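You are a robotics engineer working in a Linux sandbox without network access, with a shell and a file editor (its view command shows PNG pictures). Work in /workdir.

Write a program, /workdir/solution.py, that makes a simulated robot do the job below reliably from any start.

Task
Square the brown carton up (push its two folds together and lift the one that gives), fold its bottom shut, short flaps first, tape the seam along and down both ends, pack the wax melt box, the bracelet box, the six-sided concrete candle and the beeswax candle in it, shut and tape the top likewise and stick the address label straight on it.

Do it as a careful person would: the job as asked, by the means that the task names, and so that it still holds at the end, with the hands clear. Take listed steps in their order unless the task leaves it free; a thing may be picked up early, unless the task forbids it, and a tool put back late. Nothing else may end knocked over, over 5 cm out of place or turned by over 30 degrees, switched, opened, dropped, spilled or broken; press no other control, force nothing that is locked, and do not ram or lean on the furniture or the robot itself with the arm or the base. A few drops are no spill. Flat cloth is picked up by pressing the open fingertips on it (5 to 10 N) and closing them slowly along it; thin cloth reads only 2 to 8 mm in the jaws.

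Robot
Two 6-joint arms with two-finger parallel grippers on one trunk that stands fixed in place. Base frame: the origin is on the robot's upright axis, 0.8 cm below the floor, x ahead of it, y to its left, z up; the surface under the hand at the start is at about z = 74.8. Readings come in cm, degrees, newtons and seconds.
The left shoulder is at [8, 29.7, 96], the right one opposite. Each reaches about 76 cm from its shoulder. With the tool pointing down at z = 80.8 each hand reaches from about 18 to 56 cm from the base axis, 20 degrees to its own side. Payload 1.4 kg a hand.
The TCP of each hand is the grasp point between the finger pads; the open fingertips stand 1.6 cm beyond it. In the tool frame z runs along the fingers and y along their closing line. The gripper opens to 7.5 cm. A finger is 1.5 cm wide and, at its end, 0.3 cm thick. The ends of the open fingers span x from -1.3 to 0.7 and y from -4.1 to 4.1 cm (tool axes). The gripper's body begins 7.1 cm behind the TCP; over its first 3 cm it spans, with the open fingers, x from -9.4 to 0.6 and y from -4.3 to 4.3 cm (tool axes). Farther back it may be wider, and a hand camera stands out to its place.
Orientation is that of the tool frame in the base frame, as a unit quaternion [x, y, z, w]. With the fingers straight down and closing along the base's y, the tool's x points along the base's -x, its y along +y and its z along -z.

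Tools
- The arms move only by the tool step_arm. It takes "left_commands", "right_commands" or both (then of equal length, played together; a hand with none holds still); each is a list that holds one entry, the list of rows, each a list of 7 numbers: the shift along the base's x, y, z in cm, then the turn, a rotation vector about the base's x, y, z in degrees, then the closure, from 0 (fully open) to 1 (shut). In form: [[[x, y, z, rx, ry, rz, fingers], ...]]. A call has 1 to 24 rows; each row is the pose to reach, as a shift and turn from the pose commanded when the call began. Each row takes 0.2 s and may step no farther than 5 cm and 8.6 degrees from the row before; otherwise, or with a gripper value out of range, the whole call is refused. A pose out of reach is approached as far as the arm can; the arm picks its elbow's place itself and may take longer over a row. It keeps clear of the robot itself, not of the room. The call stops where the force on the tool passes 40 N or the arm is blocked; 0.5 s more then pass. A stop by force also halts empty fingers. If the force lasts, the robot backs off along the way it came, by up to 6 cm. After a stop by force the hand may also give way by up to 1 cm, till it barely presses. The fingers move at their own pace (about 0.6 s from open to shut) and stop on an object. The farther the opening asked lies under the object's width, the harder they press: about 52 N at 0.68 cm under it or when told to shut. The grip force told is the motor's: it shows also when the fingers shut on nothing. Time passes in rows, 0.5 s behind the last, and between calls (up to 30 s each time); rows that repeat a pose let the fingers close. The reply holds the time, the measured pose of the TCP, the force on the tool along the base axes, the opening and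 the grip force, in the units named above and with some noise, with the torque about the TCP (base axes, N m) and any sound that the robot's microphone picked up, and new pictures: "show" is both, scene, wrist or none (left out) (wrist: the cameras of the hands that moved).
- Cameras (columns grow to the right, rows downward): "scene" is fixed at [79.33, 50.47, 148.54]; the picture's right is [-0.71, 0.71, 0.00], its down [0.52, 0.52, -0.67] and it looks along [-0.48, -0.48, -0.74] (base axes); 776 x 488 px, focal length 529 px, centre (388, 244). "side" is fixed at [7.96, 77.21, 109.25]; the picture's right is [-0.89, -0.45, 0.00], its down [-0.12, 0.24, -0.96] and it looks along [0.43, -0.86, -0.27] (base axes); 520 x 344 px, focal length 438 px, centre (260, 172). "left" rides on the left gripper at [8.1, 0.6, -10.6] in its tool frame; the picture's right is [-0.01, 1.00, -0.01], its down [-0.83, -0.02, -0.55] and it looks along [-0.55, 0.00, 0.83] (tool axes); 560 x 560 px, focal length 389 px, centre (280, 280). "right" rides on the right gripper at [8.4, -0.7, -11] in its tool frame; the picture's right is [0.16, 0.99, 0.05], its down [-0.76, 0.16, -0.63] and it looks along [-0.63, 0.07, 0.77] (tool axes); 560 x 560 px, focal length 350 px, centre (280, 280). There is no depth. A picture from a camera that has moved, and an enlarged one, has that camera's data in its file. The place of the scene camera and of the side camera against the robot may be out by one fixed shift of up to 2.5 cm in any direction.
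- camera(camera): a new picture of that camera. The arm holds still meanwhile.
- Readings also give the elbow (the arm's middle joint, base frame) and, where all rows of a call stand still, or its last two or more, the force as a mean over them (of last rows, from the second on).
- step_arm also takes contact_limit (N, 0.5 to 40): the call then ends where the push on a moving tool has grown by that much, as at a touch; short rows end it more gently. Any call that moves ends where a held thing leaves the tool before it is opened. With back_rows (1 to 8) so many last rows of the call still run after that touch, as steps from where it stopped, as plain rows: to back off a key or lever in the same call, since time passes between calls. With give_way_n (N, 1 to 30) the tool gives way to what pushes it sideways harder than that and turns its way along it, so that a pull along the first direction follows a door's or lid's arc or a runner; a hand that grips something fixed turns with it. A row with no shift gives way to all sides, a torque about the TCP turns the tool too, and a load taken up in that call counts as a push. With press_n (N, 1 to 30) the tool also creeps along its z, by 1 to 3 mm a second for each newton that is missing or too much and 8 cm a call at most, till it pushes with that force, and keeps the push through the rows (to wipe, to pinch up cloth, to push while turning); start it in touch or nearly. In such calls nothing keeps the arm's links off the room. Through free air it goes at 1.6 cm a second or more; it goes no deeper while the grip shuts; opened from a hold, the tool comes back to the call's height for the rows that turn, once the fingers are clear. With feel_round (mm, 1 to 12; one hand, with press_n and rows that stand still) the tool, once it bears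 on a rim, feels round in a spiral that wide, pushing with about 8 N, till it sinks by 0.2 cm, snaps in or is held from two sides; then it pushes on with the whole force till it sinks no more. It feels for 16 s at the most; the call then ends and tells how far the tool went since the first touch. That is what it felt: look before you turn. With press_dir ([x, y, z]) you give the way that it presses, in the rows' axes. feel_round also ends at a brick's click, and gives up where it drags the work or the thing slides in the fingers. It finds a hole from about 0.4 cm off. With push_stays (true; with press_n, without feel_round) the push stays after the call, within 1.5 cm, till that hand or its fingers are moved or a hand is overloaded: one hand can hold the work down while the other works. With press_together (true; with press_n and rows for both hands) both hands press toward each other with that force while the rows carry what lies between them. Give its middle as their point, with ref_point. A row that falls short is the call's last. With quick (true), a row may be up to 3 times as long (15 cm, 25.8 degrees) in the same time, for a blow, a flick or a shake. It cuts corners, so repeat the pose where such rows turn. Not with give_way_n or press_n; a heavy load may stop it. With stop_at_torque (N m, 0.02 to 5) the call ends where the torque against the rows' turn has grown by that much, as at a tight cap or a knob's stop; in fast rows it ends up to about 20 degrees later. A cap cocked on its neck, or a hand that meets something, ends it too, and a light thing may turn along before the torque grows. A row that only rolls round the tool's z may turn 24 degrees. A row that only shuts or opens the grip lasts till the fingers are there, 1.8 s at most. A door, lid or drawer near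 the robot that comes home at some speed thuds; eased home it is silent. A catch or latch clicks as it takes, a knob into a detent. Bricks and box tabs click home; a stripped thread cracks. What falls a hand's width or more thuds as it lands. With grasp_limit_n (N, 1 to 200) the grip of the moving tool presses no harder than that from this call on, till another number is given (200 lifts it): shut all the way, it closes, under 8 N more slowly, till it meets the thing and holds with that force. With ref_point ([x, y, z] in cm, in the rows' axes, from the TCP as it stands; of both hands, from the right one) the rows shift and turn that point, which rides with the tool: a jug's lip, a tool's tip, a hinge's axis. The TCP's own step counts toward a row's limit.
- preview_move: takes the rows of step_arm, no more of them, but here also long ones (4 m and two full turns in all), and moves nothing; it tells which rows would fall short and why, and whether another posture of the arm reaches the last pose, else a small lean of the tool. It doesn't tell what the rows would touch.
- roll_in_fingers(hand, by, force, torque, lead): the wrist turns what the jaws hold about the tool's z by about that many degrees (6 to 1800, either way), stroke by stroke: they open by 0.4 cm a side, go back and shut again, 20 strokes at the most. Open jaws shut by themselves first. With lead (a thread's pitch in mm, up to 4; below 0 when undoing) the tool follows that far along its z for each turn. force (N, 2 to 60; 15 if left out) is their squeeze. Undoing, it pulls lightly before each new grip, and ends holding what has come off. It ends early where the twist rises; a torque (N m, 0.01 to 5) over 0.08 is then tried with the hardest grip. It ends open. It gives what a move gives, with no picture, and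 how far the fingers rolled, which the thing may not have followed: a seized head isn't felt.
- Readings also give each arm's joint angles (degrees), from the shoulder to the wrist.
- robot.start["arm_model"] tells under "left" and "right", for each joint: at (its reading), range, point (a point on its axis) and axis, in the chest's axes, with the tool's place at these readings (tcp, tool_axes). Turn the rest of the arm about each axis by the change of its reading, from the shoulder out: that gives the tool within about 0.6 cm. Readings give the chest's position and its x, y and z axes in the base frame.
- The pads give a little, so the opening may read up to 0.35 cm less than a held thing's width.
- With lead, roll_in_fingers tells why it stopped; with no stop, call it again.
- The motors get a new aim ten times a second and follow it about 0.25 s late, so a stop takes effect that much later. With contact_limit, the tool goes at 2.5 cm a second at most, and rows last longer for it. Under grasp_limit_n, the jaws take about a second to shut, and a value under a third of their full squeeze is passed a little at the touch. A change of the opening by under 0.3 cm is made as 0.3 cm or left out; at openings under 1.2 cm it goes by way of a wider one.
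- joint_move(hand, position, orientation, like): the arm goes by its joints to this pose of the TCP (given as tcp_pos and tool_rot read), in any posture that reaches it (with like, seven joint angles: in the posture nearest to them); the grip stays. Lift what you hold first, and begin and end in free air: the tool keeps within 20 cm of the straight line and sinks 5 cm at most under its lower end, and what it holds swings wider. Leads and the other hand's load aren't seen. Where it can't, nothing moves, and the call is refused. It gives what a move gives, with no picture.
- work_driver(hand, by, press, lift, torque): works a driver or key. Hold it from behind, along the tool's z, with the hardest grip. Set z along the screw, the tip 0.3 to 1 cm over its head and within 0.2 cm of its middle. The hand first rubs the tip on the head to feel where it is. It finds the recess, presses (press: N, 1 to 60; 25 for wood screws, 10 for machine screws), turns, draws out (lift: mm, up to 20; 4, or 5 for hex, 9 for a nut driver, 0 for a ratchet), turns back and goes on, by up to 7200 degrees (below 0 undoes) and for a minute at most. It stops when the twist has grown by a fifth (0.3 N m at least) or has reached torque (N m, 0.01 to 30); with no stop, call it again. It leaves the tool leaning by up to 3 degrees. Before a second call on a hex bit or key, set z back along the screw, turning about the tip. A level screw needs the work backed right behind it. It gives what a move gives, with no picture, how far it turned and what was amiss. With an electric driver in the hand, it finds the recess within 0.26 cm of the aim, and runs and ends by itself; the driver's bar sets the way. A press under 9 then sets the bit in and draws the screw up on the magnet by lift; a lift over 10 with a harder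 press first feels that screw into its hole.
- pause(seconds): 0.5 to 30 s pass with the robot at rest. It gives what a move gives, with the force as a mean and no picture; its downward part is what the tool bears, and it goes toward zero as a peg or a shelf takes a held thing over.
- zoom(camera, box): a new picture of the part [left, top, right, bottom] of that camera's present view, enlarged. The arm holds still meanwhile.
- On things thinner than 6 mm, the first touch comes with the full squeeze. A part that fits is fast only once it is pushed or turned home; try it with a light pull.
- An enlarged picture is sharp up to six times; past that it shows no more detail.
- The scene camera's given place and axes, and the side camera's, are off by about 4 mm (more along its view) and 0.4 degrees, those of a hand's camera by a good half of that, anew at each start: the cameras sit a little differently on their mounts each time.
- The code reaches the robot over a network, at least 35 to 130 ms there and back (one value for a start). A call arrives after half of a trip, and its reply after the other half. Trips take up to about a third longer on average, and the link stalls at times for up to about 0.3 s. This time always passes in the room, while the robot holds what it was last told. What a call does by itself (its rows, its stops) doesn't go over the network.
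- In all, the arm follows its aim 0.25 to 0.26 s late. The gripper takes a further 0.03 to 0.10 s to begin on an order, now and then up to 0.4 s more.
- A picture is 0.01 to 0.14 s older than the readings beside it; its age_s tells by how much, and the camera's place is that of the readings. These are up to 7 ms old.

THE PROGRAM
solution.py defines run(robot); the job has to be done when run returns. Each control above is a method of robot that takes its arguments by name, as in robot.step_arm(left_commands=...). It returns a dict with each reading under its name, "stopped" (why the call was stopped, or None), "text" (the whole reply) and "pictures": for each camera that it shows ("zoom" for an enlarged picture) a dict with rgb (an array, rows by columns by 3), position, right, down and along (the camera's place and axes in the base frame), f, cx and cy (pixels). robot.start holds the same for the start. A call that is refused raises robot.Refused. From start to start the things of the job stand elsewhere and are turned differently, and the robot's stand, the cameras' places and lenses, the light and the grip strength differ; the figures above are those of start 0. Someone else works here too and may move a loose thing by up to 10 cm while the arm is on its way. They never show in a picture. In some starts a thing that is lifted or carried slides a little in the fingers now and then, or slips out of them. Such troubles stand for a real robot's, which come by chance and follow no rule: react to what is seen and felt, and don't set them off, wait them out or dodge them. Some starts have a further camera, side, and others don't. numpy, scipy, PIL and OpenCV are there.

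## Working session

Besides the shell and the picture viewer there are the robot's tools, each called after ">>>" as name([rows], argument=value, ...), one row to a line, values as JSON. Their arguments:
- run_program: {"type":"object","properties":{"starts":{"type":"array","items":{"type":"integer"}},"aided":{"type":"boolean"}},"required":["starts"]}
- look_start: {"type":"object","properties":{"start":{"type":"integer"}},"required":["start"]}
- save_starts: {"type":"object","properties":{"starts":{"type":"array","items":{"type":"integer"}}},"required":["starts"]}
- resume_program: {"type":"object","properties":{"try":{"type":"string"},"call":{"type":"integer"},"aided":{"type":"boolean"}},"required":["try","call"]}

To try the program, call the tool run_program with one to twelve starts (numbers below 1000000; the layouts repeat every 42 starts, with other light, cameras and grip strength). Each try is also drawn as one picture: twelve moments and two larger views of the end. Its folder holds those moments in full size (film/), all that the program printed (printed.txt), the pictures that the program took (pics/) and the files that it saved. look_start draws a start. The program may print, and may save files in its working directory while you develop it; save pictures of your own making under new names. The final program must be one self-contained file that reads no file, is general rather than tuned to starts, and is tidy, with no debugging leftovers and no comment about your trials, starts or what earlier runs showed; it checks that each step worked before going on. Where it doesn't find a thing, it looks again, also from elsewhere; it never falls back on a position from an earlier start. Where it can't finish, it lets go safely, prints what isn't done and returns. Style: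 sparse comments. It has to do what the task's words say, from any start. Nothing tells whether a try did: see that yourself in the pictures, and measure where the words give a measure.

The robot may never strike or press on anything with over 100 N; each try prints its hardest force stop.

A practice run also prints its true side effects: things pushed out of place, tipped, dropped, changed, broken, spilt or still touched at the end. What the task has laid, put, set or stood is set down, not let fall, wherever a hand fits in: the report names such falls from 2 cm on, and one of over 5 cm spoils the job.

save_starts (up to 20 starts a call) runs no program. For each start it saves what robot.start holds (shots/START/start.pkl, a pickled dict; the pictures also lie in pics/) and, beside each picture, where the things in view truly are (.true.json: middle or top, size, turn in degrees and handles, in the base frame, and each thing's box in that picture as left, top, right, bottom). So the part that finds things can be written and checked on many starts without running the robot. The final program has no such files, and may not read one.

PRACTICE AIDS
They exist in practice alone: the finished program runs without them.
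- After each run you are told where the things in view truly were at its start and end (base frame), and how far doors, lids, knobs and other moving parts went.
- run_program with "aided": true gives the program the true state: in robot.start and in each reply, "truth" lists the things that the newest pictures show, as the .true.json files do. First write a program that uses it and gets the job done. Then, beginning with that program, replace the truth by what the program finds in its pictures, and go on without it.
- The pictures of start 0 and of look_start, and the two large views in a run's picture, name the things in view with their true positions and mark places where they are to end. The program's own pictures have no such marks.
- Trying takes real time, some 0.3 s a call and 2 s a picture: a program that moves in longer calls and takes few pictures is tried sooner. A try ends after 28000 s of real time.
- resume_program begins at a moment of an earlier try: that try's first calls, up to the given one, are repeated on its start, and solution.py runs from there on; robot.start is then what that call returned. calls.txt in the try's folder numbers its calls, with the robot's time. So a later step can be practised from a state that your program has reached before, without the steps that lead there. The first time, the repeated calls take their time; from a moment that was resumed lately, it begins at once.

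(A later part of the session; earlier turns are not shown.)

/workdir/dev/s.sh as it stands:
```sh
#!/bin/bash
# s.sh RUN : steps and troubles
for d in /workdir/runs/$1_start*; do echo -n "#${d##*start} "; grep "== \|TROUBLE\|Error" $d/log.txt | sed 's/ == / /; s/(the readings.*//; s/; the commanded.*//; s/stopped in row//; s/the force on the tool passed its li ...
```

```bash
cd /workdir; cat src/a_geo.py src/d_rig.py
```

```text
"""Sets up, packs, tapes and labels a folding carton with two arms. Units: cm, degrees, N."""
import re
from collections import namedtuple
from contextlib import suppress
from functools import partial

import cv2
import numpy as np
from scipy.optimize import least_squares
from scipy.sparse.csgraph import shortest_path
from scipy.spatial import KDTree
from scipy.spatial.distance import cdist
from scipy.spatial.transform import Rotation

X, Y, Z = np.eye(3)
ZERO = np.zeros(3)
norm = np.linalg.norm


class Failed(Exception):
    """A step did not work out."""


# ---------------------------------------------------------------- geometry

def vec(*values):
    return np.array(values if len(values) > 1 else values[0], float)


def unit(v):
    return v / norm(v, axis=-1, keepdims=True)


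def dot(a, b):
    return (a * b).sum(-1)


def cos(angle):
    return np.cos(np.radians(angle))


def sin(angle):
    return np.sin(np.radians(angle))


def wrap(angle, period=360):
    return (angle + period / 2) % period - period / 2


def toward(angle):
    return np.stack([cos(angle), sin(angle), 0 * cos(angle)], -1)


def heading(v):
    return np.degrees(np.arctan2(v[..., 1], v[..., 0]))


def turn(rotvec):
    return Rotation.from_rotvec(rotvec.reshape(-1, 3), degrees=True).as_matrix().reshape(*rotvec.shape, 3)


def turn_of(R):
    return Rotation.from_matrix(R).as_rotvec(degrees=True)


def spin(angle):
    return turn(np.multiply.outer(angle, Z))


def frame(z, y):
    z, y = np.broadcast_arrays(unit(z), y)
    y = unit(y - z * dot(y, z)[..., None])
    return np.stack([np.cross(y, z), y, z], -1)


def leaning(tilt, direction, roll):
    """Fingers down, then swung by tilt toward direction; the camera trails the roll heading."""
    return turn(vec(tilt)[..., None] * toward(direction - 90)) @ spin(roll) @ frame(-Z, Y)


def grid(*axes):
    return [values.ravel() for values in np.meshgrid(*map(vec, axes))]


# ---------------------------------------------------------------- arm model

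TIP = 1.6 * Z
UPPER_ARM, FOREARM, FOREARM_BEND = 26.4, np.hypot(24.5, 6), np.degrees(np.arctan2(6, 24.5))
JOINT_LOW, JOINT_HIGH = vec(-110, -42, 28, -85, 5, -115), vec(100, 115, 152, 85, 175, 115)
JOINT_STIFFNESS = vec(280, 200, 200, 14, 14, 11) * np.radians(100)


def shoulder(side):
    return vec(6, 30 * side, 96)


def inverse(side, p, R):
    """Joint angles for one or many poses; beyond the arm's reach the elbow's angle goes on falling."""
    x, y, z, _ = np.broadcast_arrays(R[..., 0], R[..., 1], R[..., 2], p)
    wrist = p - 4.4 * x - 16.63 * z - shoulder(side)
    swing = heading(wrist)
    out, across = toward(swing), toward(swing + 90)
    pitch = (np.degrees(np.arctan2(dot(z, out), z[..., 2])) + 45) % 360 - 45
    up = np.cross(sin(pitch)[..., None] * out + cos(pitch)[..., None] * Z, across)
    reach, rise = dot(wrist, out) - 2 - 7.4 * sin(pitch), wrist[..., 2] - 7.4 * cos(pitch)
    straight = (reach ** 2 + rise ** 2 - UPPER_ARM ** 2 - FOREARM ** 2) / (2 * UPPER_ARM * FOREARM)
    bend = np.degrees(np.arccos(np.clip(straight, -1, 1))) - 30 * np.maximum(straight - 1, 0)
    lift = np.degrees(np.arctan2(reach, rise) - np.arctan2(FOREARM * sin(bend), UPPER_ARM + FOREARM * cos(bend)))
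    elbow = bend + FOREARM_BEND
    return np.stack([-side * swing, lift, elbow, pitch - lift - elbow,
                     90 + side * np.degrees(np.arcsin(np.clip(dot(z, across), -1, 1))),
                     -side * np.degrees(np.arctan2(dot(y, up), -dot(x, up)))], -1)


def margin(q):
    """How many degrees the joints stay from their ends."""
    return np.minimum(q - JOINT_LOW, JOINT_HIGH - q).min(-1)


def skeleton(side, q):
    """The TCP, the tool's orientation, and the wrist motor, knuckle, elbow and root of the arm."""
    out, across = toward(-side * q[..., 0]), toward(90 - side * q[..., 0])
    lift, bend, flex, yaw, roll = (q[..., i, None] for i in range(1, 6))
    pitch, yaw, roll = lift + bend + flex, side * (yaw - 90), -side * roll

    def along(angle):
        return sin(angle) * out + cos(angle) * Z

    root = shoulder(side) + 2 * out
    elbow = root + UPPER_ARM * along(lift)
    knuckle = elbow + FOREARM * along(lift + bend - FOREARM_BEND)
    wrist, up = knuckle + 7.4 * along(pitch), along(pitch - 90)
    z, level = along(pitch) * cos(yaw) + across * sin(yaw), across * cos(yaw) - along(pitch) * sin(yaw)
    x, y = level * sin(roll) - up * cos(roll), level * cos(roll) + up * sin(roll)
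    return wrist + 4.4 * x + 16.63 * z, np.stack([x, y, z], -1), (wrist + 4.5 * up, knuckle, elbow, root)


def hand_balls(opening):
    """Spheres (x, y, z, radius) in the tool frame that cover the fingers, body and camera."""
    balls = [(x, side * (opening / 2 + r), z, r)
             for side in (-1, 1)
             for z, back, r in ((1.3, -1.1, .25), (0, -2.1, .5), (-1.5, -3, .75), (-3, -4.4, 1), (-4.6, -7, 1.15))
             for x in np.linspace(back, .6 - r, 2 + int(-back / 2))]
    balls += [(x, y, -6.7, 1.5) for x in (-8.4, -5.9, -3.4, -.9)
              for y in np.linspace(-1, 1, 4) * max(2.7, opening / 2 + 1.2)]
    balls += [(-4.4, 0, z, 2.9) for z in (-10, -13, -16, -19)]
    balls += [(x, 0, -12, .6) for x in (0, 2, 4, 6)] + [(8.5, 0, -11.5, 1.9)]
    return vec(balls)


# ---------------------------------------------------------------- the robot

# How far the truth may lie from the readings: joint zeros, base shift, base tilt, camera shift, camera turn.
ARM_ERROR = vec(.6, .6, .8, 2.2, 1.5, 2.5, .7, .7, .7, .4, .4, .4, .25, .25, .4, .25, .25, .25)
SCENE_ERROR = vec(1.4, 1.4, 1.4, .4, .4, .4)
VIEW_SPREAD = vec(.15, .15, .15, .3, .3, .3)
LEANS = np.stack(grid(*[range(-18, 19, 3)] * 3), -1)
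Order = namedtuple('Order', 'p R grip')


def lack(value, wanted):
    """A cost that is 0 where the value is ample and 3 where it is nil."""
    return 3 * np.maximum(0, 1 - value / wanted) ** 2


def told_place(picture):
    return vec(picture['position']), np.column_stack([picture[key] for key in ('right', 'down', 'along')])


def row_named(text):
    return int(re.search(r'row (\d+)', text)[1])


class Arm:
    """Translates between true poses on one side and readings and orders on the other."""

    def __init__(self, hand, start):
        self.hand, self.side = hand, 1 if hand == 'left' else -1
        self.error = 0 * ARM_ERROR
        self.read(start)
        p, R = self.told
        self.order, self.adrift, self.idle = Order(p, R, 0), False, False
        eye, axes = told_place(start['pictures'][hand])
        self.mount = (eye - p) @ R, R.T @ axes
        self.let_go()

    def read(self, reply):
        hand = self.hand
        self.told = vec(reply[hand + '_tcp_pos']), Rotation.from_quat(reply[hand + '_tool_rot']).as_matrix()
        self.q = inverse(self.side, *self.told)
        self.width, self.force = reply[hand + '_grip_width'], vec(reply[hand + '_contact_force'])

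    def carry(self, shape, weight=0.):
        p, R = self.pose()
        self.load, self.weight = (corners(shape) - p) @ R, weight

    def let_go(self):
        self.load, self.weight = np.zeros((0, 3)), 0.

    def true(self, points):
        return (points - shoulder(self.side)) @ turn(-self.error[9:12]) + shoulder(self.side) + self.error[6:9]

    def pose(self, q=None):
        p, R, _ = skeleton(self.side, (self.q if q is None else q) + self.error[:6])
        return self.true(p), turn(self.error[9:12]) @ R

    def point(self, by=TIP, q=None):
        p, R = self.pose(q)
        return p + R @ by

    def camera(self, q=None):
        p, R = self.pose(q)
        offset, axes = twisted(self.mount, self.error[12:])
        return p + R @ offset, R @ axes

    def joints(self, point, R, by=TIP):
        """The joint readings at which the tool's point `by` truly is at the given point."""
        tilt, base = turn(self.error[9:12]), shoulder(self.side)
        return inverse(self.side, (point - R @ by - base - self.error[6:9]) @ tilt + base, tilt.T @ R) - self.error[:6]

    def at(self, q, grip=None):
        return Order(*skeleton(self.side, np.clip(q, JOINT_LOW - 3.5, JOINT_HIGH + 3.5))[:2], grip)

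    def to(self, point, R, grip=None, force=ZERO, by=TIP):
        """The order under which the soft joints bear the load and push with the force at that pose."""
        q = self.joints(point, R, by)
        if margin(q) < -2:
            options = self.joints(point, turn(LEANS) @ R, by)
            q = options[np.argmin(norm(LEANS, axis=1) - 5 * np.minimum(margin(options), -2))]
        nudged = q + np.degrees(1e-4) * np.eye(6)
        torque = (self.point(by, nudged) - self.point(by, q)) @ force
        if self.weight:
            middle = self.load.mean(0)
            torque += (self.point(middle, nudged) - self.point(middle, q))[:, 2] * self.weight
        return self.at(q + 1e4 * torque / JOINT_STIFFNESS, grip)

    def shifted(self, shift, grip=None):
        return Order(self.order.p + shift, self.order.R, grip)

    def balls(self, q=None, opening=None):
        """Spheres that cover the sagging load, the hand and the arm; the last six are the upper arm."""
        p, R, (motor, knuckle, elbow, root) = skeleton(self.side, (self.q if q is None else q) + self.error[:6])
        local = np.vstack([np.insert(self.load, 3, self.weight / 2, 1), hand_balls(self.width if opening is None else opening)])
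        links = [motor, *np.linspace(knuckle, elbow, 7), *np.linspace(elbow, root, 7)[1:]]
        centres = np.concatenate([p[..., None, :] + local[:, :3] @ np.swapaxes(R, -1, -2), np.stack(links, -2)], -2)
        return self.true(centres), np.r_[local[:, 3], [4.4] * len(links)]

    def distance(self, centres, radii):
        """From one set of spheres, or from each of many."""
        own, sizes = self.balls()
        gaps = np.full(centres.shape[:-1], 99.)
        near = ((centres > own.min(0) - 16) & (centres < own.max(0) + 16)).all(-1)
        gaps[near] = (cdist(centres[near], own) - sizes).min(1)
        return (gaps - radii).min(-1)


class Rig:
    """Moves both arms clear of the obstacles and takes pictures."""

    BODY = [cuboid(-20, 16.3, -42, 42, 60, 89.3), column(-3, 0, 6, 89, 170, 6)]
    WALLS = [cuboid(-60, 90, 78, 99, 60, 170), cuboid(-60, 90, -99, -78, 60, 170)]

    def __init__(self, robot, obstacles):
        self.robot, self.obstacles = robot, obstacles
        self.left, self.right = self.arms = [Arm(hand, robot.start) for hand in ('left', 'right')]
        self.scene_picture, self.scene_error = robot.start['pictures']['scene'], 0 * SCENE_ERROR
        self.random, self.attempt, self.heard = np.random.default_rng(0), 0, ''

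    @property
    def troubles(self):
        return Failed, ValueError, self.robot.Refused

    def other(self, arm):
        return self.right if arm is self.left else self.left

    def call(self, tool, **arguments):
        reply = getattr(self.robot, tool)(**arguments)
        for arm in self.arms:
            if arm.hand + '_tcp_pos' in reply:
                arm.read(reply)
        self.heard += str(reply.get('heard', ''))
        return reply

    def wait(self, seconds):
        self.call('pause', seconds=seconds)

    def move(self, paths, speed=3., swing=7., rest=1, **options):
        """Plays the arms' lists of orders together, at so many cm and degrees a row."""
        rows = {arm: [arm.order] for arm in paths}
        for arm in paths:
            arm.idle = False
        for goals in zip(*paths.values()):
            legs = [(own, own[-1], goal, turn_of(goal.R @ own[-1].R.T)) for own, goal in zip(rows.values(), goals)]
            count = 1 + int(max(max(norm(b.p - a.p) / speed, norm(w) / swing) for _, a, b, w in legs))
            for own, a, b, w in legs:
                own += [Order(a.p + f * (b.p - a.p), turn(f * w) @ a.R, a.grip if b.grip is None else b.grip)
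                        for f in np.arange(1, count + 1) / count]
        rows = {arm: own[1:] + own[-1:] * rest for arm, own in rows.items()}
        shortfall = 0
        while any(rows.values()):
            waiting = {arm: arm.told for arm in self.arms if arm not in rows}
            reply = self.call('step_arm', **options, **{
                arm.hand + '_commands': [[np.r_[p - arm.order.p, turn_of(R @ arm.order.R.T), grip].tolist()
                                          for p, R, grip in own[:24]]] for arm, own in rows.items()})
            stop, short, done = reply['stopped'], ''.join(reply[key] for key in reply if 'out of reach' in key), 24
            if stop and 'measured' in stop:
                for arm, told in waiting.items():
                    arm.order, arm.adrift = Order(*told, arm.order.grip), True
            if stop and 'left the tool' in stop and not any(len(arm.load) for arm in rows):
                for arm, own in rows.items():
                    arm.order, arm.adrift = Order(*arm.told, own[:24][-1].grip), True
                return self.move({arm: own[row_named(stop) - 1:] for arm, own in rows.items()}, speed, swing, 0, **options)
            if short and not stop:
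                done, shortfall = row_named(short), shortfall + 1
                stop = short if shortfall > 3 else None
            for arm, own in rows.items():
                arm.order = Order(*arm.told, own[:24][-1].grip) if stop else own[:done][-1]
                arm.adrift |= bool(stop or short) or 'press_n' in options
            if stop:
                raise Failed(stop)
            rows = {arm: own[done:] for arm, own in rows.items()}

    def grip(self, arm, closure, force=200):
        self.move({arm: [arm.shifted(ZERO, closure)]}, rest=0, grasp_limit_n=force)

    def gap(self, arm, q, opening=None, shape=None, alone=False):
        """Clearance of one or many postures from the obstacles and the other arm."""
        centres, radii = arm.balls(q, opening)
        shape = self.BODY + self.WALLS + (self.obstacles() if shape is None else shape)
        gap = clearance(centres[..., :-6, :], radii[:-6], shape)
        camera, upper_arm = centres[..., -15:-14, :], centres[..., -7:, :]
        gap = np.minimum(gap, norm(camera - upper_arm, axis=-1).min(-1) - 7)
        return gap if alone else np.minimum(gap, self.other(arm).distance(centres, radii) - 2)

    def make_way(self, arm, orders):
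        """Takes the other hand away if it has only been looking and the orders lead near it."""
        other = self.other(arm)
        if other.idle and min(other.distance(*arm.balls(inverse(arm.side, *order[:2]))) for order in orders) < 7:
            self.stand_by(other)

    def choose(self, series, cost, room=2.5, **options):
        """Index and flaw of the best of many series of postures: cheap, clear of things, off the joints' ends."""
        series = {arm: q.reshape(len(cost), -1, 6) for arm, q in series.items()}
        flaw = sum(lack(margin(q).min(1), 10) for q in series.values())
        cost = cost + self.random.uniform(0, self.attempt / 2, len(cost))
        best, total = None, np.inf
        for batch in np.array_split(np.argsort(cost + flaw), 1 + len(cost) // 60):
            if (cost + flaw)[batch[0]] >= total:
                break
            for arm, q in series.items():
                flaw[batch] += lack(self.gap(arm, q[batch], **options).min(1), room)
            k = batch[np.argmin((cost + flaw)[batch])]
            if (cost + flaw)[k] < total:
                best, total = k, (cost + flaw)[k]
        return best, flaw[best]

    def route(self, arm, start, goal, opening, count=8):
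        """Postures from start to goal, by a roadmap whose links are checked as they are needed."""
        ends, weights = vec(start, goal), vec(1, 1, 1, .6, .6, .4)
        tight = self.gap(arm, ends, opening)

        def shortfall(q):
            need = np.minimum((tight + .1 * cdist(q * weights, ends * weights)).min(1), 3) - .5
            return np.maximum(0, need - self.gap(arm, q, opening))

        p, R = arm.pose(ends)
        nodes = [arm.joints(p + up * Z - back * R[..., 2], R, ZERO) for up in (0, 5, 12) for back in (0, 5, 12)][1:]
        nodes += [middle + self.random.normal(0, size, (count, 6)) / weights
                  for middle in (start, goal, ends.mean(0)) for size in (8, 18, 35)]
        nodes = np.vstack(nodes)
        nodes = np.vstack([ends, nodes[(margin(nodes) > 3) & (shortfall(nodes) == 0)]])
        lengths = cdist(nodes * weights, nodes * weights)
        costs, lacks = lengths + 10, {}
        while True:
            before = shortest_path(costs, indices=1, return_predecessors=True)[1]
            way = [0]
            while way[-1] != 1:
                way.append(before[way[-1]])
            links = [tuple(sorted(link)) for link in zip(way, way[1:])]
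            if all(link in lacks for link in links):
                break
            for i, j in set(links) - set(lacks):
                lacks[i, j] = shortfall(np.linspace(nodes[i], nodes[j], 3 + int(lengths[i, j] / 3))).max()
                costs[i, j] = costs[j, i] = costs[i, j] + 200 * lacks[i, j]
        worst = max(lacks[link] for link in links)
        log(*['tight route', worst, tight, count] * int(worst > .7))
        if worst > .7 and count < 40:
            return self.route(arm, start, goal, opening, count + 16)
        if worst > 2.2:
            raise Failed(f'no free way for the {arm.hand} arm')
        return nodes[way]

    def travel(self, arm, order, pace=1.):
        """Takes the arm through free air to the order."""
        if arm.adrift:
            with suppress(self.robot.Refused):
                self.call('joint_move', hand=arm.hand, position=arm.order.p.tolist(),
                          orientation=Rotation.from_matrix(arm.order.R).as_quat().tolist())
                arm.adrift = False
        opening = arm.width if order.grip is None else max(arm.width, 7.5 * (1 - order.grip))
        way = self.route(arm, inverse(arm.side, *arm.order[:2]), inverse(arm.side, *order[:2]), opening)
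        orders = []
        for a, b in zip(way, way[1:]):
            p, R, _ = skeleton(arm.side, np.linspace(a, b, 11))
            rate = max(norm(np.diff(p, axis=0), axis=1).max() / 4.4, norm(turn_of(R[1:] @ R[:-1].mT), axis=1).max() / 8)
            orders += [arm.at(q, order.grip) for q in np.linspace(a, b, 2 + int(10 * rate / pace))]
        self.move({arm: orders[1:]}, 4.8, 8.4)

    def stand_by(self, arm):
        """Puts the hand up at its own side, out of the other one's way and of the scene camera's sight."""
        swing, eye = arm.side * np.arange(30, 91, 10), told_place(self.scene_picture)[0]
        q = arm.joints(shoulder(arm.side) + 25 * toward(swing) + 5 * Z, leaning(25, swing, swing))
        centres, radii = arm.balls(q, 7.5)
        sights = unit(np.stack(grid(range(32, 62, 6), range(-18, 22, 6), (76, 88)), -1) - eye)
        hiding = (norm(np.cross(sights[:, None, None], centres - eye), axis=-1) < radii + 1).any(-1).mean(0)
        order = arm.at(q[np.argmin(hiding + abs(swing) / 500)])
        if norm(order.p - arm.order.p) > 2:
            self.travel(arm, order)

    def masks(self, riding=None):
        result = []
        for arm in self.arms:
            centres, radii = (values[len(arm.load):] for values in arm.balls())
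            result.append((centres, radii * 1.3 + .1 if arm is riding else radii + .6))
        return result

    def view(self, arm):
        picture = self.call('camera', camera=arm.hand)['pictures'][arm.hand]
        view, q = View(picture, arm.camera(), VIEW_SPREAD, self.masks(arm)), arm.q
        view.locate = lambda: arm.camera(q)
        return view

    def scene(self, target, radius):
        """The scene camera's view of a ball round the target."""
        whole = self.scene_picture

        def locate():
            return twisted(told_place(whole), self.scene_error)

        d = (target - locate()[0]) @ locate()[1]
        size = vec(whole['rgb'].shape[1::-1])
        half = size / 2 * np.clip(2 * radius * whole['f'] / d[2] / size[1], .2, 1)
        middle = np.clip(size / 2 + whole['f'] * d[:2] / d[2], half, size - half)
        box = np.r_[middle - half, middle + half].round().astype(int).tolist()
        view = View(self.call('zoom', camera='scene', box=box)['pictures']['zoom'], locate(),
                    vec(.3, .3, .3, .05, .05, .05), self.masks())
        view.locate = locate
        return view

    def look(self, arm, target, distance=32., slope=55., bearing=None, unlike=()):
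        """A hand camera's view of the target, from about that far, that steeply and along that bearing."""
        count = 4000
        far, steep = distance * self.random.uniform(.75, 1.5, count), slope + self.random.uniform(-25, 25, count)
        ahead = heading(target - shoulder(arm.side)) + self.random.normal(0, 70, count)
        sight = toward(ahead) * cos(steep)[:, None] - np.outer(sin(steep), Z)
        eyes = target - far[:, None] * sight
        R = frame(sight, self.random.normal(size=(count, 3))) @ turn(-13 * X) @ arm.mount[1].T
        q = arm.joints(eyes, R, arm.mount[0])
        cost = norm(q - arm.q, axis=1) / 70 + (4 * np.log(far / distance)) ** 2 + ((steep - slope) / 20) ** 2
        if bearing is not None:
            cost += (wrap(ahead - bearing) / 35) ** 2
        for earlier in unlike:
            cost += 6 * np.exp(-norm(q - earlier, axis=1) / 70)
        centres, radii = self.other(arm).balls()
        along = np.clip(sight @ (target - centres).T, 8, far[:, None])
        beside = norm(target - centres - along[..., None] * sight[:, None], axis=2) - radii
        cost += np.maximum(0, 7 - beside.min(1)) / 2
        best, flaw = self.choose({arm: q}, cost, room=4)
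        if flaw > 2:
            raise Failed(f'the {arm.hand} camera finds no viewpoint')
        self.travel(arm, arm.at(q[best]))
        arm.idle = True
        return self.view(arm)
```

```bash
cd /workdir; cat src/f_goods.py src/y_run.py; cat dev/vlib.py
```

```text
# ---------------------------------------------------------------- handling

PAD = vec(-.3, 0, 1)
Aim = namedtuple('Aim', 'point R grip force by', defaults=(None, ZERO, TIP))


def closure(opening):
    return float(np.clip(1 - opening / 7.5, 0, 1))


def seen_from_base(site, aim):
    """An aim that is given at a site (x, y, z and yaw), or at many sites."""
    S = spin(site[..., 3])
    return aim._replace(point=site[..., :3] + dot(S, aim.point[..., None, :]), R=S @ aim.R, force=S @ aim.force)


def postures(arm, sites, aims):
    aims = [seen_from_base(sites, aim) for aim in aims]
    return np.stack([arm.joints(aim.point, aim.R, aim.by) for aim in aims], -2)


def above(aim, height, back=0.):
    return aim._replace(point=aim.point + height * Z - back * aim.R[..., 2], force=ZERO)


def grasp_on(item, tilt, roll, cant=0., along=0.):
    cant, along = (vec(value)[..., None] * toward(roll) for value in (cant, along))
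    return Aim(item.hold + along, turn(cant) @ leaning(tilt, roll, roll), by=PAD)


def one_of(aims, index):
    return aims._replace(point=aims.point[index], R=aims.R[index])


def rolled(grasp, angle):
    return grasp._replace(point=grasp.point @ turn(-angle * X), R=turn(angle * X) @ grasp.R)


def dots(shape):
    """Points round the solids' ends."""
    return np.vstack([np.linspace(solid, np.roll(solid, 1, 1), 5).reshape(-1, 3) for solid in shape])


class Handler(Bench):
    """Picks things up and sets them down."""

    def orders(self, arm, site, aims):
        orders = [arm.to(*seen_from_base(site, aim)) for aim in aims]
        self.rig.make_way(arm, orders)
        return orders

    def go(self, arm, site, aim, pace=1.):
        self.rig.travel(arm, *self.orders(arm, site, [aim]), pace)

    def play(self, site, paths, speed=1., **options):
        self.rig.move({arm: self.orders(arm, site, aims) for arm, aims in paths.items()}, speed, **options)

    def settle(self, arm, site, aim, tolerance=.2):
        """Makes up for the arm's lag, and returns the site as it then has to be ordered."""
        wanted, site = seen_from_base(site, aim).point, site[:4].copy()
        for _ in range(3):
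            lag = wanted - arm.point(aim.by)
            if norm(lag) < tolerance:
                break
            site[:3] += .8 * np.clip(lag, -1, 1)
            self.play(site, {arm: [aim]})
        return site

    def take(self, arm, thing, widths, force, weight=0.):
        opened = arm.order.grip
        self.rig.grip(arm, 1, force)
        if not widths[0] < arm.width < widths[1]:
            self.rig.grip(arm, opened)
            raise Failed(f'the {thing.name} is not in the fingers')
        arm.carry(thing.shape, weight)
        thing.held = arm

    def release(self, thing, site, opening):
        arm, thing.held, thing.upset = thing.held, None, False
        thing.x[:4] = site[:4]
        arm.let_go()
        self.rig.grip(arm, closure(opening))

    def arm_for(self, item):
        return self.left if item.side > 0 else self.right

    def pick(self, item, plan):
        """Lifts the item by the grasp that the plan returns first."""
        arm, planned = self.arm_for(item), None
        for _ in range(8):
            views = self.find(arm, item)
            hidden = planned is not None and norm(item.x[:2] - planned[:2]) < .7
            chosen, planned = plan(), item.x
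            if chosen is None:
                planned = None
                continue
            grasp = chosen[0]
            self.go(arm, item.x, above(grasp, 5.5)._replace(grip=closure(max(item.span + 2, 5))))
            views.append(self.rig.view(arm))
            if hidden or self.recognise(item, views[-1:]) and norm(item.x[:2] - planned[:2]) < 1:
                self.recognise(item, views)
                self.play(item.x, {arm: [above(grasp, 3.5), grasp]}, contact_limit=22)
                self.take(arm, item, item.span + vec(-.7, .6), item.squeeze, item.weight)
                item.grasp = grasp
                self.play(item.x, {arm: [above(grasp, 6)]}, 1.5)
                return chosen
        raise Failed(f'the {item.name} could not be picked up')

    def in_hand(self, item, grasp):
        """The grasp as the hand's camera shows it, since things slide in the fingers."""
        arm = item.held
        views = [self.rig.view(arm)] + ([self.rig.scene(arm.point(), 20)] if item is self.gun else [])
        R = arm.pose()[1] @ grasp.R.T
        origin = arm.point(PAD) - R @ grasp.point
        sliding = frame(Z, grasp.R[:, 1])

        def model(x):
            return placed(item.held_parts, *(R @ part for part in slid(x)))

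        def slid(x):
            S = turn(sliding @ x[3:])
            return origin @ R + sliding @ x[:3] + grasp.point - S @ grasp.point, S

        guesses = [vec(0, 0, 0, 0, pitch, 0) for pitch in item.pivots]
        found = best_fit(model, guesses, item.play, views, window=.6, slack=item.slack)
        log('inhand', item.name, round(found.evidence, 2), found.x.round(1), miss(item, np.r_[R @ slid(found.x)[0], 0, 0, 0, item.x[6]]))
        if found.evidence < (.33 if item is self.gun else .4):
            return grasp
        shift, S = slid(found.x)
        return grasp._replace(point=(grasp.point + origin @ R - shift) @ S, R=S.T @ grasp.R)

    def put(self, item, site, grasp):
        arm = item.held
        self.go(arm, site, above(grasp, 5), .7)
        grasp = self.in_hand(item, grasp)
        self.play(site, {arm: [above(grasp, .1)]})
        self.release(item, site, max(item.span + 2, 5))
        self.play(site, {arm: [above(grasp, 5.5)]}, 2)

    def room_for(self, item, sites, zone):
        """The gap between the item, at each of the sites, and those points of the zone that are low enough."""
        low = zone[zone[:, 2] < self.level + item.height + 1, :2]
        centres = seen_from_base(sites[..., None, :], Aim(item.discs, np.eye(3))).point[..., :2]
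        return (KDTree(low).query(centres)[0] - item.discs[:, 2]).min(-1)

    def awkward(self, item, sites):
        """How hard it is to take the item from the sites in the grasp that the work with it needs."""
        roll = np.arange(0, 360, max(item.period, 60))
        flaws = lack(margin(postures(self.arm_for(item), sites, [grasp_on(item, item.tilt, r) for r in roll])), 15)
        return np.minimum(flaws.min(-1), 3 + 9 * (item is self.gun)) + np.minimum(flaws, 3).mean(-1) / 5

    def card_behind(self, item):
        """The instruction card's room, cut back as far as the item shows it to be free."""
        ahead = toward(self.table[3])
        return placed(self.fixed[1:], max(0, ((corners(item.shape) - self.table[:3]) @ ahead).max() - 41) * ahead, np.eye(3))

    def neighbours(self, item):
        return self.screens(item, self.carton) if self.carton.model is lying_carton else self.screens(item)

    def plan_shift(self, item, sites, price, lying=0):
        """A grasp, the grasp as it sets the item down (upright if it can), and its pose at the best of the sites."""
        arm, others = self.arm_for(item), self.neighbours(item)
        centres = seen_from_base(sites[:, None], Aim(item.discs, np.eye(3))).point
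        price = (price + 2 * lack(self.room_for(item, sites, dots(others) * (X + Y)), 5)
                 + 4 * lack((self.inset(centres) - item.discs[:, 2]).min(1), 2))
        handy = np.argsort(price + self.rig.random.uniform(0, .8, len(price)))[:400]
        roll, tilt, cant = grid(range(0, 360, item.period), range(max(-15, item.tilt - 33), 56, 5),
                                (-10, 0, 10) if item.period == 180 else [0])
        if item.x[5]:
            roll, tilt, cant = grid((-90, 90), range(-135, 136, 5), [0])
            others += self.fixed[:1]
        up = rolled(grasp_on(item, tilt, roll, cant), item.x[5])
        q = postures(arm, item.x, [up, above(up, 6)])
        cost = ((tilt - item.tilt + lying * sin(roll)) / 50) ** 2 + abs(cant) / 10
        easy = np.argsort(cost + lack(margin(q).min(1), 10) + lack(self.rig.gap(arm, q, 7, others).min(1), 1))[:12]
        k, g = (values.astype(int) for values in grid(handy, easy))
        down = rolled(grasp_on(item, tilt[g], roll[g]), lying)
        q = np.concatenate([q[g], postures(arm, sites[k], [down, above(down, 5.5)])], 1)
        cost = cost[g] + price[k] + norm(q[:, 0] - q[:, 2], axis=1) / 300
        best, flaw = self.rig.choose({arm: q}, cost, 1, opening=7, shape=others + self.card_behind(item))
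        log('shift', item.name, sites[k[best]], 'flaw %.1f price %.1f' % (flaw, price[k[best]]), margin(q[best]).round(), tilt[g[best]], cant[g[best]])
        if flaw > 2.5 and item.x[5] > lying:
            radial = abs(sin(sites[:, 3] - heading(sites[:, :3] - shoulder(1))))
            return self.plan_shift(item, sites + vec(0, 0, item.width / 2, 0), price + 3 * radial, 90)
        if flaw > 2.5 and item is not self.gun and not lying:
            return self.coax(item, sites[handy[0]])
        return one_of(up, g[best]), one_of(down, best), np.r_[sites[k[best]], 0, lying, item.x[6]]

    def shift(self, item, sites, price):
        _, item.grasp, item.x = self.pick(item, lambda: self.plan_shift(item, sites, price))
        self.put(item, item.x, item.grasp)

    def set_aside(self, item, zone):
        """Moves the item to a handy place outside the zone."""
        sites = np.stack(grid(range(22, 68, 2), item.side * np.arange(10, 70, 2), [self.level + item.foot], range(0, 360, 15)), -1)
        self.shift(item, sites, 2 * lack(self.room_for(item, sites, zone), 3) + self.awkward(item, sites) / 2)

    def work_zone(self):
        points = np.stack(grid(range(28, 65), range(-20, 19), [self.level]), -1)
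        return points[norm(points - self.on_table(46, -1), 3, axis=1) < 18]

    def restage(self, good):
        good.restaged = True
        self.set_aside(good, np.vstack([self.work_zone(), dots(self.carton.shape) * (X + Y)]))

    def coax(self, good, site):
        """Draws a good that can't be gripped where it lies toward the site with a fingertip."""
        arm, length, width = self.left, good.length, good.width
        toward_site = unit((site - good.x[:4])[:3])
        for other in self.goods:
            in_the_way = norm((good.x[:3] + 4 * toward_site - other.x[:3])[:2]) < (length + other.length) / 2 + 1
            if other is not good and in_the_way and other.packed is None and not other.restaged:
                return self.restage(other)
        way, offset, tilt, direction, roll = grid(range(0, 360, min(good.period, 90)), (-.25, 0, .25), range(0, 61, 10),
                                                  range(-60, 61, 20), range(-90, 91, 30))
        outward, behind = (heading(line) - good.x[3] for line in (good.x[:3] - shoulder(1), -toward_site))
        ends = (way % 180 == 0) & (good.period > 60)
        if good.period <= 60:
            way = way + 90
        side = toward(way + 90) * (offset * np.where(ends, width, length))[:, None]
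        touch = toward(way) * np.where(ends, length, width)[:, None] / 2 + side + 1.3 * Z
        R = leaning(tilt, outward + direction, outward + direction + roll)
        aims = [Aim(touch + toward(way) * out + up * Z, R, 1) for out, up in ((3.2, 4), (3.2, 0), (-2.5, 0), (-1.5, 5))]
        turning = (good.period > 60) * ~ends * offset * np.sign(sin(2 * outward))
        cost = 4 * (1 - cos(way - behind)) + (tilt / 60) ** 2 + (roll / 90) ** 2 + abs(offset) - 4 * turning
        best, flaw = self.rig.choose({arm: postures(arm, good.x, aims)}, cost, 1, opening=0,
                                     shape=self.neighbours(good) + self.fixed[:1] + self.card_behind(good))
        log('coax', flaw, way[best], offset[best], tilt[best], direction[best], roll[best], outward)
        if flaw > 3:
            raise Failed(f'the {good.name} is out of reach')
        aims = [one_of(aim, best) for aim in aims]
        self.go(arm, good.x, aims[0])
        self.play(good.x, {arm: aims[1:]}, .7)


# ---------------------------------------------------------------- the job

ATTEMPTS = 6


class Job(Packer):
    STEPS = (('survey', 'finding the things'),
             ('make_room', 'making room for the carton'),
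             ('square', 'squaring the carton'),
             ('stand', 'standing it bottom up'),
             ('fold_short_flaps', 'folding the short bottom flaps'),
             ('fold_long_flaps', 'folding the long bottom flaps'),
             ('take_gun', 'taking the tape gun'),
             ('tape', 'taping the bottom'),
             ('turn_over', 'turning the carton over'),
             ('open_top', 'opening its top'),
             ('pack', 'packing the goods'),
             ('fold_top_short_flaps', 'folding the short top flaps'),
             ('fold_long_flaps', 'folding the long top flaps'),
             ('take_gun', 'taking the tape gun again'),
             ('tape', 'taping the top'),
             ('label', 'sticking the label on'),
             ('smooth_label', 'smoothing the label down'),
             ('put_gun_back', 'putting the tape gun back'))

    def withdraw(self, arm):
        p, R = arm.pose()
        back, up, ahead, aside = grid((0, 3, 6), (3, 6, 9, 12), (-3, 0, 3), (-3, 0, 3, 6, 9))
        shifts = np.c_[ahead, aside * arm.side, up] - np.outer(back, R[:, 2])
        q = arm.joints(p + shifts[:, None] * vec(.5, 1)[:, None], R, ZERO)
        cost = norm(shifts - 7 * Z + 3 * R[:, 2], axis=1) / 5 + 4 * lack(self.rig.other(arm).distance(*arm.balls(q)).min(1), 10)
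        best, _ = self.rig.choose({arm: q}, cost)
        self.rig.move({arm: [arm.to(p + fraction * shifts[best], R, by=ZERO) for fraction in (0, .5, 1)]}, 1.5)

    def note_slip(self, thing):
        arm, carton = thing.held, self.carton
        carried = arm.point(arm.load.mean(0)) - corners(thing.shape).mean(0)
        self.release(thing, thing.x[:4] + np.r_[carried[:2], 0, 0], 4)
        thing.upset = True
        if thing in self.goods and carton.model is standing_carton and carton.holds(thing.middle):
            thing.packed = carton.slot_of(thing.x)

    def back_off(self, *arms):
        """Frees the hands after a mishap."""
        for thing in self.things:
            if thing.held and (thing is self.carton or thing.held.width < thing.span - 1):
                self.note_slip(thing)
        for arm in sorted(arms, key=lambda arm: -arm.point()[2]):
            if self.rig.gap(arm, arm.q) < 2.5:
                with suppress(Failed):
                    self.withdraw(arm)
        for thing in self.things:
            if thing.held:
                self.put(thing, thing.x, thing.grasp)

    def recover(self, step):
        if step == 'take_gun':
            return self.back_off(self.right)
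        self.back_off(*self.rig.arms)
        if step in ('survey', 'make_room', 'put_gun_back'):
            return
        if self.carton.model is lying_carton:
            self.watch_tube()
        elif self.carton.model is tumbling_carton:
            self.watch_tumbling()
        elif step == 'tape':
            self.prepare_to_tape_again()
        else:
            self.watch(*self.rig.arms)

    def do(self, step):
        for attempt in range(ATTEMPTS):
            self.rig.attempt = min(attempt, 3)
            try:
                if attempt:
                    self.recover(step)
                return getattr(self, step)()
            except self.rig.troubles as trouble:
                log('!!TROUBLE', trouble)
                if attempt == ATTEMPTS - 1:
                    raise

    def give_up(self):
        for action in (partial(self.back_off, *self.rig.arms), *(partial(self.rig.stand_by, arm) for arm in self.rig.arms)):
            try:
                action()
            except self.rig.troubles as trouble:
                print('The hands may not be clear:', trouble)


def run(robot):
    job = Job(robot)
    for done, (step, _) in enumerate(job.STEPS):
        try:
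            job.do(step)
        except job.rig.troubles as trouble:
            job.give_up()
            print(f'Stopped because {trouble}. Not done:', ', '.join(words for _, words in job.STEPS[done:]))
            return
    print('The carton is packed, taped and labelled.')
import pickle,sys,glob,time,os,json
sys.path.insert(0,'/workdir')
from tools_m import montage
for f in sorted(glob.glob('/workdir/src/[a-z]_*.py'))+['/workdir/dev/h.py']: exec(compile(open(f).read(),f,'exec'))
Rig.move=_move
def log(*a): print(DEV['n'],*a)
def bright(rgb):
    g=np.log(0.5)/np.log(np.clip(rgb.mean()/255,.1,.5)); return (255*(rgb[...,::-1]/255.)**g).astype(np.uint8)
def draw(v,shapes,tag='',screens=()):
    im=bright(v.rgb); im[~v.free]=im[~v.free]*[1,.6,.6]
    for shape in shapes:
        i,j,t=v.samples(shape,screens,5); V=corners(shape)
        for u in v.project(V[i]+t*(V[j]-V[i])): cv2.circle(im,tuple(int(a) for a in np.clip(u*8,-1e5,1e5)),7,(0,255,0),-1,cv2.LINE_AA,3)
    cv2.putText(im,tag,(5,25),0,.8,(0,255,255),2); return im
def crop(v,shape,size=380,pad=12,tag=''):
    u=v.project(corners(shape)); c=(u.min(0)+u.max(0))/2; r=(u.max(0)-u.min(0)).max()/2+pad; k=size/2/r
    im=cv2.warpAffine(bright(v.rgb),np.array([[k,0,size/2-k*c[0]],[0,k,size/2-k*c[1]]]),(size,size),flags=cv2.INTER_CUBIC)
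    i,j,t=v.samples(shape,(),7/k); V=corners(shape)
    for u in (v.project(V[i]+t*(V[j]-V[i]))-c)*k+size/2: cv2.circle(im,tuple(int(a) for a in np.clip(u*8,-1e5,1e5)),8,(0,255,0),-1,cv2.LINE_AA,3)
    cv2.putText(im,tag,(3,16),0,.5,(0,255,255),1); return im
def true_flat(T):
    C=T['brown carton']; c=vec(C['centre']); return vec(c[0],c[1],c[2]-.18,C['yaw'],2.1)
def records(d):
    L=[]
    with open(d+'/rec.pkl','rb') as g:
        while 1:
            try: L.append(pickle.load(g))
            except EOFError: return L
import functools
@functools.cache
def pic_files(d):
    F=sorted((f for f in glob.glob(d+'/pics/*.png') if '/000_' not in f),key=lambda f:int(os.path.basename(f).split('_')[0]))
    N=[x[0] for x in records(d) if x[1] in('camera','zoom')]; assert len(F)>=len(N),(len(F),len(N)); return dict(zip(N,F[len(F)-len(N):]))
class Fake:
    """Kinematic stand-in; with a run folder it replays that run's pictures and the readings before them."""
    Refused=KeyError
    def __init__(s,start=None,d=None,after=0):
        s.d=d; s.start=start or (pickle.load(open(d+'/start.pkl','rb')) if not after else None); s.L=[x for x in records(d) if x[0]>after] if d else None; s.rig=None; s.truth={}
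    def state(s):
        r={'stopped':None,'heard':'rip'}
        if s.L is not None:
            for n,tool,k,x in s.L:
                if tool in('camera','zoom'): break
                r.update({a:b for a,b in x.items() if a.startswith(('left_','right_'))})
        return r
    def step_arm(s,**k):
        r=s.state()
        for a in s.rig.arms:
            if a.hand+'_commands' in k:
                rows=vec(k[a.hand+'_commands'][0]); assert np.isfinite(rows).all() and len(rows)<=24
                if s.L is None:
                    r.update({a.hand+'_tcp_pos':a.order.p+rows[-1,:3],a.hand+'_tool_rot':Rotation.from_matrix(turn(rows[-1,3:6])@a.order.R).as_quat(),a.hand+'_grip_width':7.5*(1-rows[-1,6]),a.hand+'_contact_force':ZERO})
        DEV['t']+=.2*len(rows)+.6; return r
    def pause(s,**k): return s.state()
    joint_move=pause
    def picture(s,name):
        if s.L is None: return {'pictures':{name:s.start['pictures']['scene' if name=='zoom' else name]}}
        r=s.state()
        while s.L[0][1] not in('camera','zoom'): s.L.pop(0)
        n,tool,k,x=s.L.pop(0); DEV['n']=n
        for t in x.get('truth',[]): DEV['truth'][t['name']]=t; DEV['seen'][t['name']]=n
        return {**r,'pictures':{name:{**x['pictures'][name],'rgb':cv2.imread(pic_files(s.d)[n])[...,::-1].copy()}}}
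    def camera(s,camera): return s.picture(camera)
    def zoom(s,**k): return s.picture('zoom')
def fake_job(**k):
    f=Fake(**k); j=Job(f); f.rig=j.rig; return j
def job_at(d,step):
    file=glob.glob(f'{d}/ck_{step}_*')[0]; f=Fake(d=d,after=int(os.path.basename(file).split('_')[2])); j=load_job(file,f); f.rig=j.rig; return j
def views_at(d,step,calls):
    """The job as of a checkpoint, and the views of the given picture calls."""
    j=job_at(d,step); V=[]; R=records(d)
    for c in calls:
        for n,tool,k,x in R:
            if n<c:
                for a in j.rig.arms:
                    if a.hand+'_tcp_pos' in x: a.read(x)
        j.rig.robot.L=[x for x in R if x[0]>=c]; n,tool,k,x=j.rig.robot.L[0]
        V.append(j.rig.scene(vec(45,0,80),20) if tool=='zoom' else j.rig.view(getattr(j,k['camera'])))
    return j,V
```

```bash
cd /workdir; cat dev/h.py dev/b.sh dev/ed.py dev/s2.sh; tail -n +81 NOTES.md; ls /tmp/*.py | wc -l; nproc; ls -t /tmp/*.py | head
```

```text
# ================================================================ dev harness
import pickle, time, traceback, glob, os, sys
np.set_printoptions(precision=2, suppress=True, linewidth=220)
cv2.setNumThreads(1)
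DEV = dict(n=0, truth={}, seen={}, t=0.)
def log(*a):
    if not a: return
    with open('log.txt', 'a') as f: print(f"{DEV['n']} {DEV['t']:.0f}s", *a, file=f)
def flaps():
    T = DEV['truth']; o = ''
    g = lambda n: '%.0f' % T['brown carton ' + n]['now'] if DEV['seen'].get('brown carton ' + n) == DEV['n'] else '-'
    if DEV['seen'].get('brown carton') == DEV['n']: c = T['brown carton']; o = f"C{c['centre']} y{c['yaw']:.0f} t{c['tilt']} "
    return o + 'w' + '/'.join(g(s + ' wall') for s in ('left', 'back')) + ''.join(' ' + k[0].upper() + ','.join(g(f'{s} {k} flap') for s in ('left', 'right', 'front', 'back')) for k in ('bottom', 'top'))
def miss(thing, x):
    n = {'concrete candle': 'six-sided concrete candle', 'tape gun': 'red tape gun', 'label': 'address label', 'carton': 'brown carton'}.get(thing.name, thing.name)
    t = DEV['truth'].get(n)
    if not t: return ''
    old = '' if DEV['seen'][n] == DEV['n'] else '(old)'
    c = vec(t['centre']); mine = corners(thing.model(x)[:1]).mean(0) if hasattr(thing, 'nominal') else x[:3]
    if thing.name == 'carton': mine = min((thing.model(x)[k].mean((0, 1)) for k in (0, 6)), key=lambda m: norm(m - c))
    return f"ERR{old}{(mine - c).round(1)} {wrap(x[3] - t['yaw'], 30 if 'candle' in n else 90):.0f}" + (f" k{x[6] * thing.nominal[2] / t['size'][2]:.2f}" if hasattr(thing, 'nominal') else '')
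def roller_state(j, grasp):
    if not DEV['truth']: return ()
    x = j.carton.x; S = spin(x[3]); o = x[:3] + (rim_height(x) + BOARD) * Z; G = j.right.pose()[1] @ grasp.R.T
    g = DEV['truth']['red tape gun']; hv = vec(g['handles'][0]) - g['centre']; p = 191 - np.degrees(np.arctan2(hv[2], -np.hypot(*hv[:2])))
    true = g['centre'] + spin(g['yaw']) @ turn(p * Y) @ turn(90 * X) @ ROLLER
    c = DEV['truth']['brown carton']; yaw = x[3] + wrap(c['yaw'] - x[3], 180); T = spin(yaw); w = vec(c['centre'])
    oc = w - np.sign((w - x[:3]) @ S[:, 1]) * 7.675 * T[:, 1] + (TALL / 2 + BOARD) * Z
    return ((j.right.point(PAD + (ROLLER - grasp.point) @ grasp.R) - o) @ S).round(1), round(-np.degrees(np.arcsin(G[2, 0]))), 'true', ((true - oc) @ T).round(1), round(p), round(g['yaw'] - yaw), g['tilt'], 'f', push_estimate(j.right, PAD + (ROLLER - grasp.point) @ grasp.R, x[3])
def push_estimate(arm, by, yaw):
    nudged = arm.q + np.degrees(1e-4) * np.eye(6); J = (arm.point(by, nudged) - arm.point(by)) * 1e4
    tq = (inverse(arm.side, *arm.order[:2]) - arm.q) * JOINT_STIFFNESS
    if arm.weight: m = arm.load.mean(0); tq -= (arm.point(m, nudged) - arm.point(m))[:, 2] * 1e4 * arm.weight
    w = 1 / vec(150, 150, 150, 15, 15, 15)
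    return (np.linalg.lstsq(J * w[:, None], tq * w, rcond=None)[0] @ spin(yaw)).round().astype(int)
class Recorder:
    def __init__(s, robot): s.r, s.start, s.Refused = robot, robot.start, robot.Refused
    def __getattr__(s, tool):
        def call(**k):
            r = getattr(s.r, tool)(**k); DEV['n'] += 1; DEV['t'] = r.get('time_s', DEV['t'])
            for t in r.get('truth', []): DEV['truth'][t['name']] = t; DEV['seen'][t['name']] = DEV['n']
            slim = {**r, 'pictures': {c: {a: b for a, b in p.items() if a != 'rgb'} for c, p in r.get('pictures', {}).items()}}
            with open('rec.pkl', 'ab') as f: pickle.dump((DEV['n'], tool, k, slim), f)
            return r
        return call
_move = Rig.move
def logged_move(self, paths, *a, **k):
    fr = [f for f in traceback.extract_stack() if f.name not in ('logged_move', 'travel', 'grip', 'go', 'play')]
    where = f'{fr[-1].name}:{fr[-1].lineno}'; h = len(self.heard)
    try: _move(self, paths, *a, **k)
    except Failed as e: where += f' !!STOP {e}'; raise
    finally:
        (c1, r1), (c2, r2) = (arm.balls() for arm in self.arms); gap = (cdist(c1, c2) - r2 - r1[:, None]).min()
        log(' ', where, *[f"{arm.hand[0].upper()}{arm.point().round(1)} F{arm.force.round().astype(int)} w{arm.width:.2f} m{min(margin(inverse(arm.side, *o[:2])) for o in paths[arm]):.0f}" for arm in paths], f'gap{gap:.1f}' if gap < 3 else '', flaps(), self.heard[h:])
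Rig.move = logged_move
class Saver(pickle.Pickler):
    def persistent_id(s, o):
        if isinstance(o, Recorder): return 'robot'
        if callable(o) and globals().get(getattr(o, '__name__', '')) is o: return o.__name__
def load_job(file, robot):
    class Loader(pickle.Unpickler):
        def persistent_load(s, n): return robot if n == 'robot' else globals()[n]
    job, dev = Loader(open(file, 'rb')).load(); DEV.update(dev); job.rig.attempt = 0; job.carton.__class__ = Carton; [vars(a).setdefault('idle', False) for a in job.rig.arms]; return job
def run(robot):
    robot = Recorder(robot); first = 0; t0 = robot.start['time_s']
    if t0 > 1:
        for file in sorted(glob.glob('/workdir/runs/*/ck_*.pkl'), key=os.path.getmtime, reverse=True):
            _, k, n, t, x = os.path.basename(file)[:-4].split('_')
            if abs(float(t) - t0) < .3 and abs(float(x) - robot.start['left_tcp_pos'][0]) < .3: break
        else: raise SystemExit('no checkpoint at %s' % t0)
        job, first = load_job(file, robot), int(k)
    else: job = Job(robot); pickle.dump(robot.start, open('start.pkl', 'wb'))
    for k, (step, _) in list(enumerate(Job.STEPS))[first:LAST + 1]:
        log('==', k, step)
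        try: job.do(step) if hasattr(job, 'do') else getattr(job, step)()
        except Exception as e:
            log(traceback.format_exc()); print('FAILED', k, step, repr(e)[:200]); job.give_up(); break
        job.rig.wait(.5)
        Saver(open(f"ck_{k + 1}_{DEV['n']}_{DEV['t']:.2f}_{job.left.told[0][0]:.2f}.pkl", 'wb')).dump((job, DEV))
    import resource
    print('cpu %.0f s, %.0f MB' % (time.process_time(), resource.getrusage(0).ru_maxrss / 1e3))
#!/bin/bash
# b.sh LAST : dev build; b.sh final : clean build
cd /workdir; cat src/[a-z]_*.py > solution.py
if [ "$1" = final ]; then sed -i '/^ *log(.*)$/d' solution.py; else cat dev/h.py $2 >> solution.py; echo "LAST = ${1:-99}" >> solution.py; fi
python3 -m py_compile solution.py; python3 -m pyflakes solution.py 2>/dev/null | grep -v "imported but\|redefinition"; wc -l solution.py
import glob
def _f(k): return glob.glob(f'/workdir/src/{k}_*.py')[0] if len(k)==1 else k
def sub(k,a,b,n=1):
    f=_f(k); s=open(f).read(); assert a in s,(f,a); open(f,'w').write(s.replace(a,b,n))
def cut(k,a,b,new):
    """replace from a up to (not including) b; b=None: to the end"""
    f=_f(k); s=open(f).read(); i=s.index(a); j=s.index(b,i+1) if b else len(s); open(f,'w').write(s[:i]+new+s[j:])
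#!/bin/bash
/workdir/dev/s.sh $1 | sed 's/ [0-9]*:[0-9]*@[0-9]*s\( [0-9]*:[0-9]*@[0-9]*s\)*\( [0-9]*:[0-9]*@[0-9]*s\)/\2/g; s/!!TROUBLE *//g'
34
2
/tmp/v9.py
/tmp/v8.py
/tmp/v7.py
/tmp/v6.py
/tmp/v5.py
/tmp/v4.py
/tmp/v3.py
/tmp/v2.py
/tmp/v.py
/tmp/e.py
```

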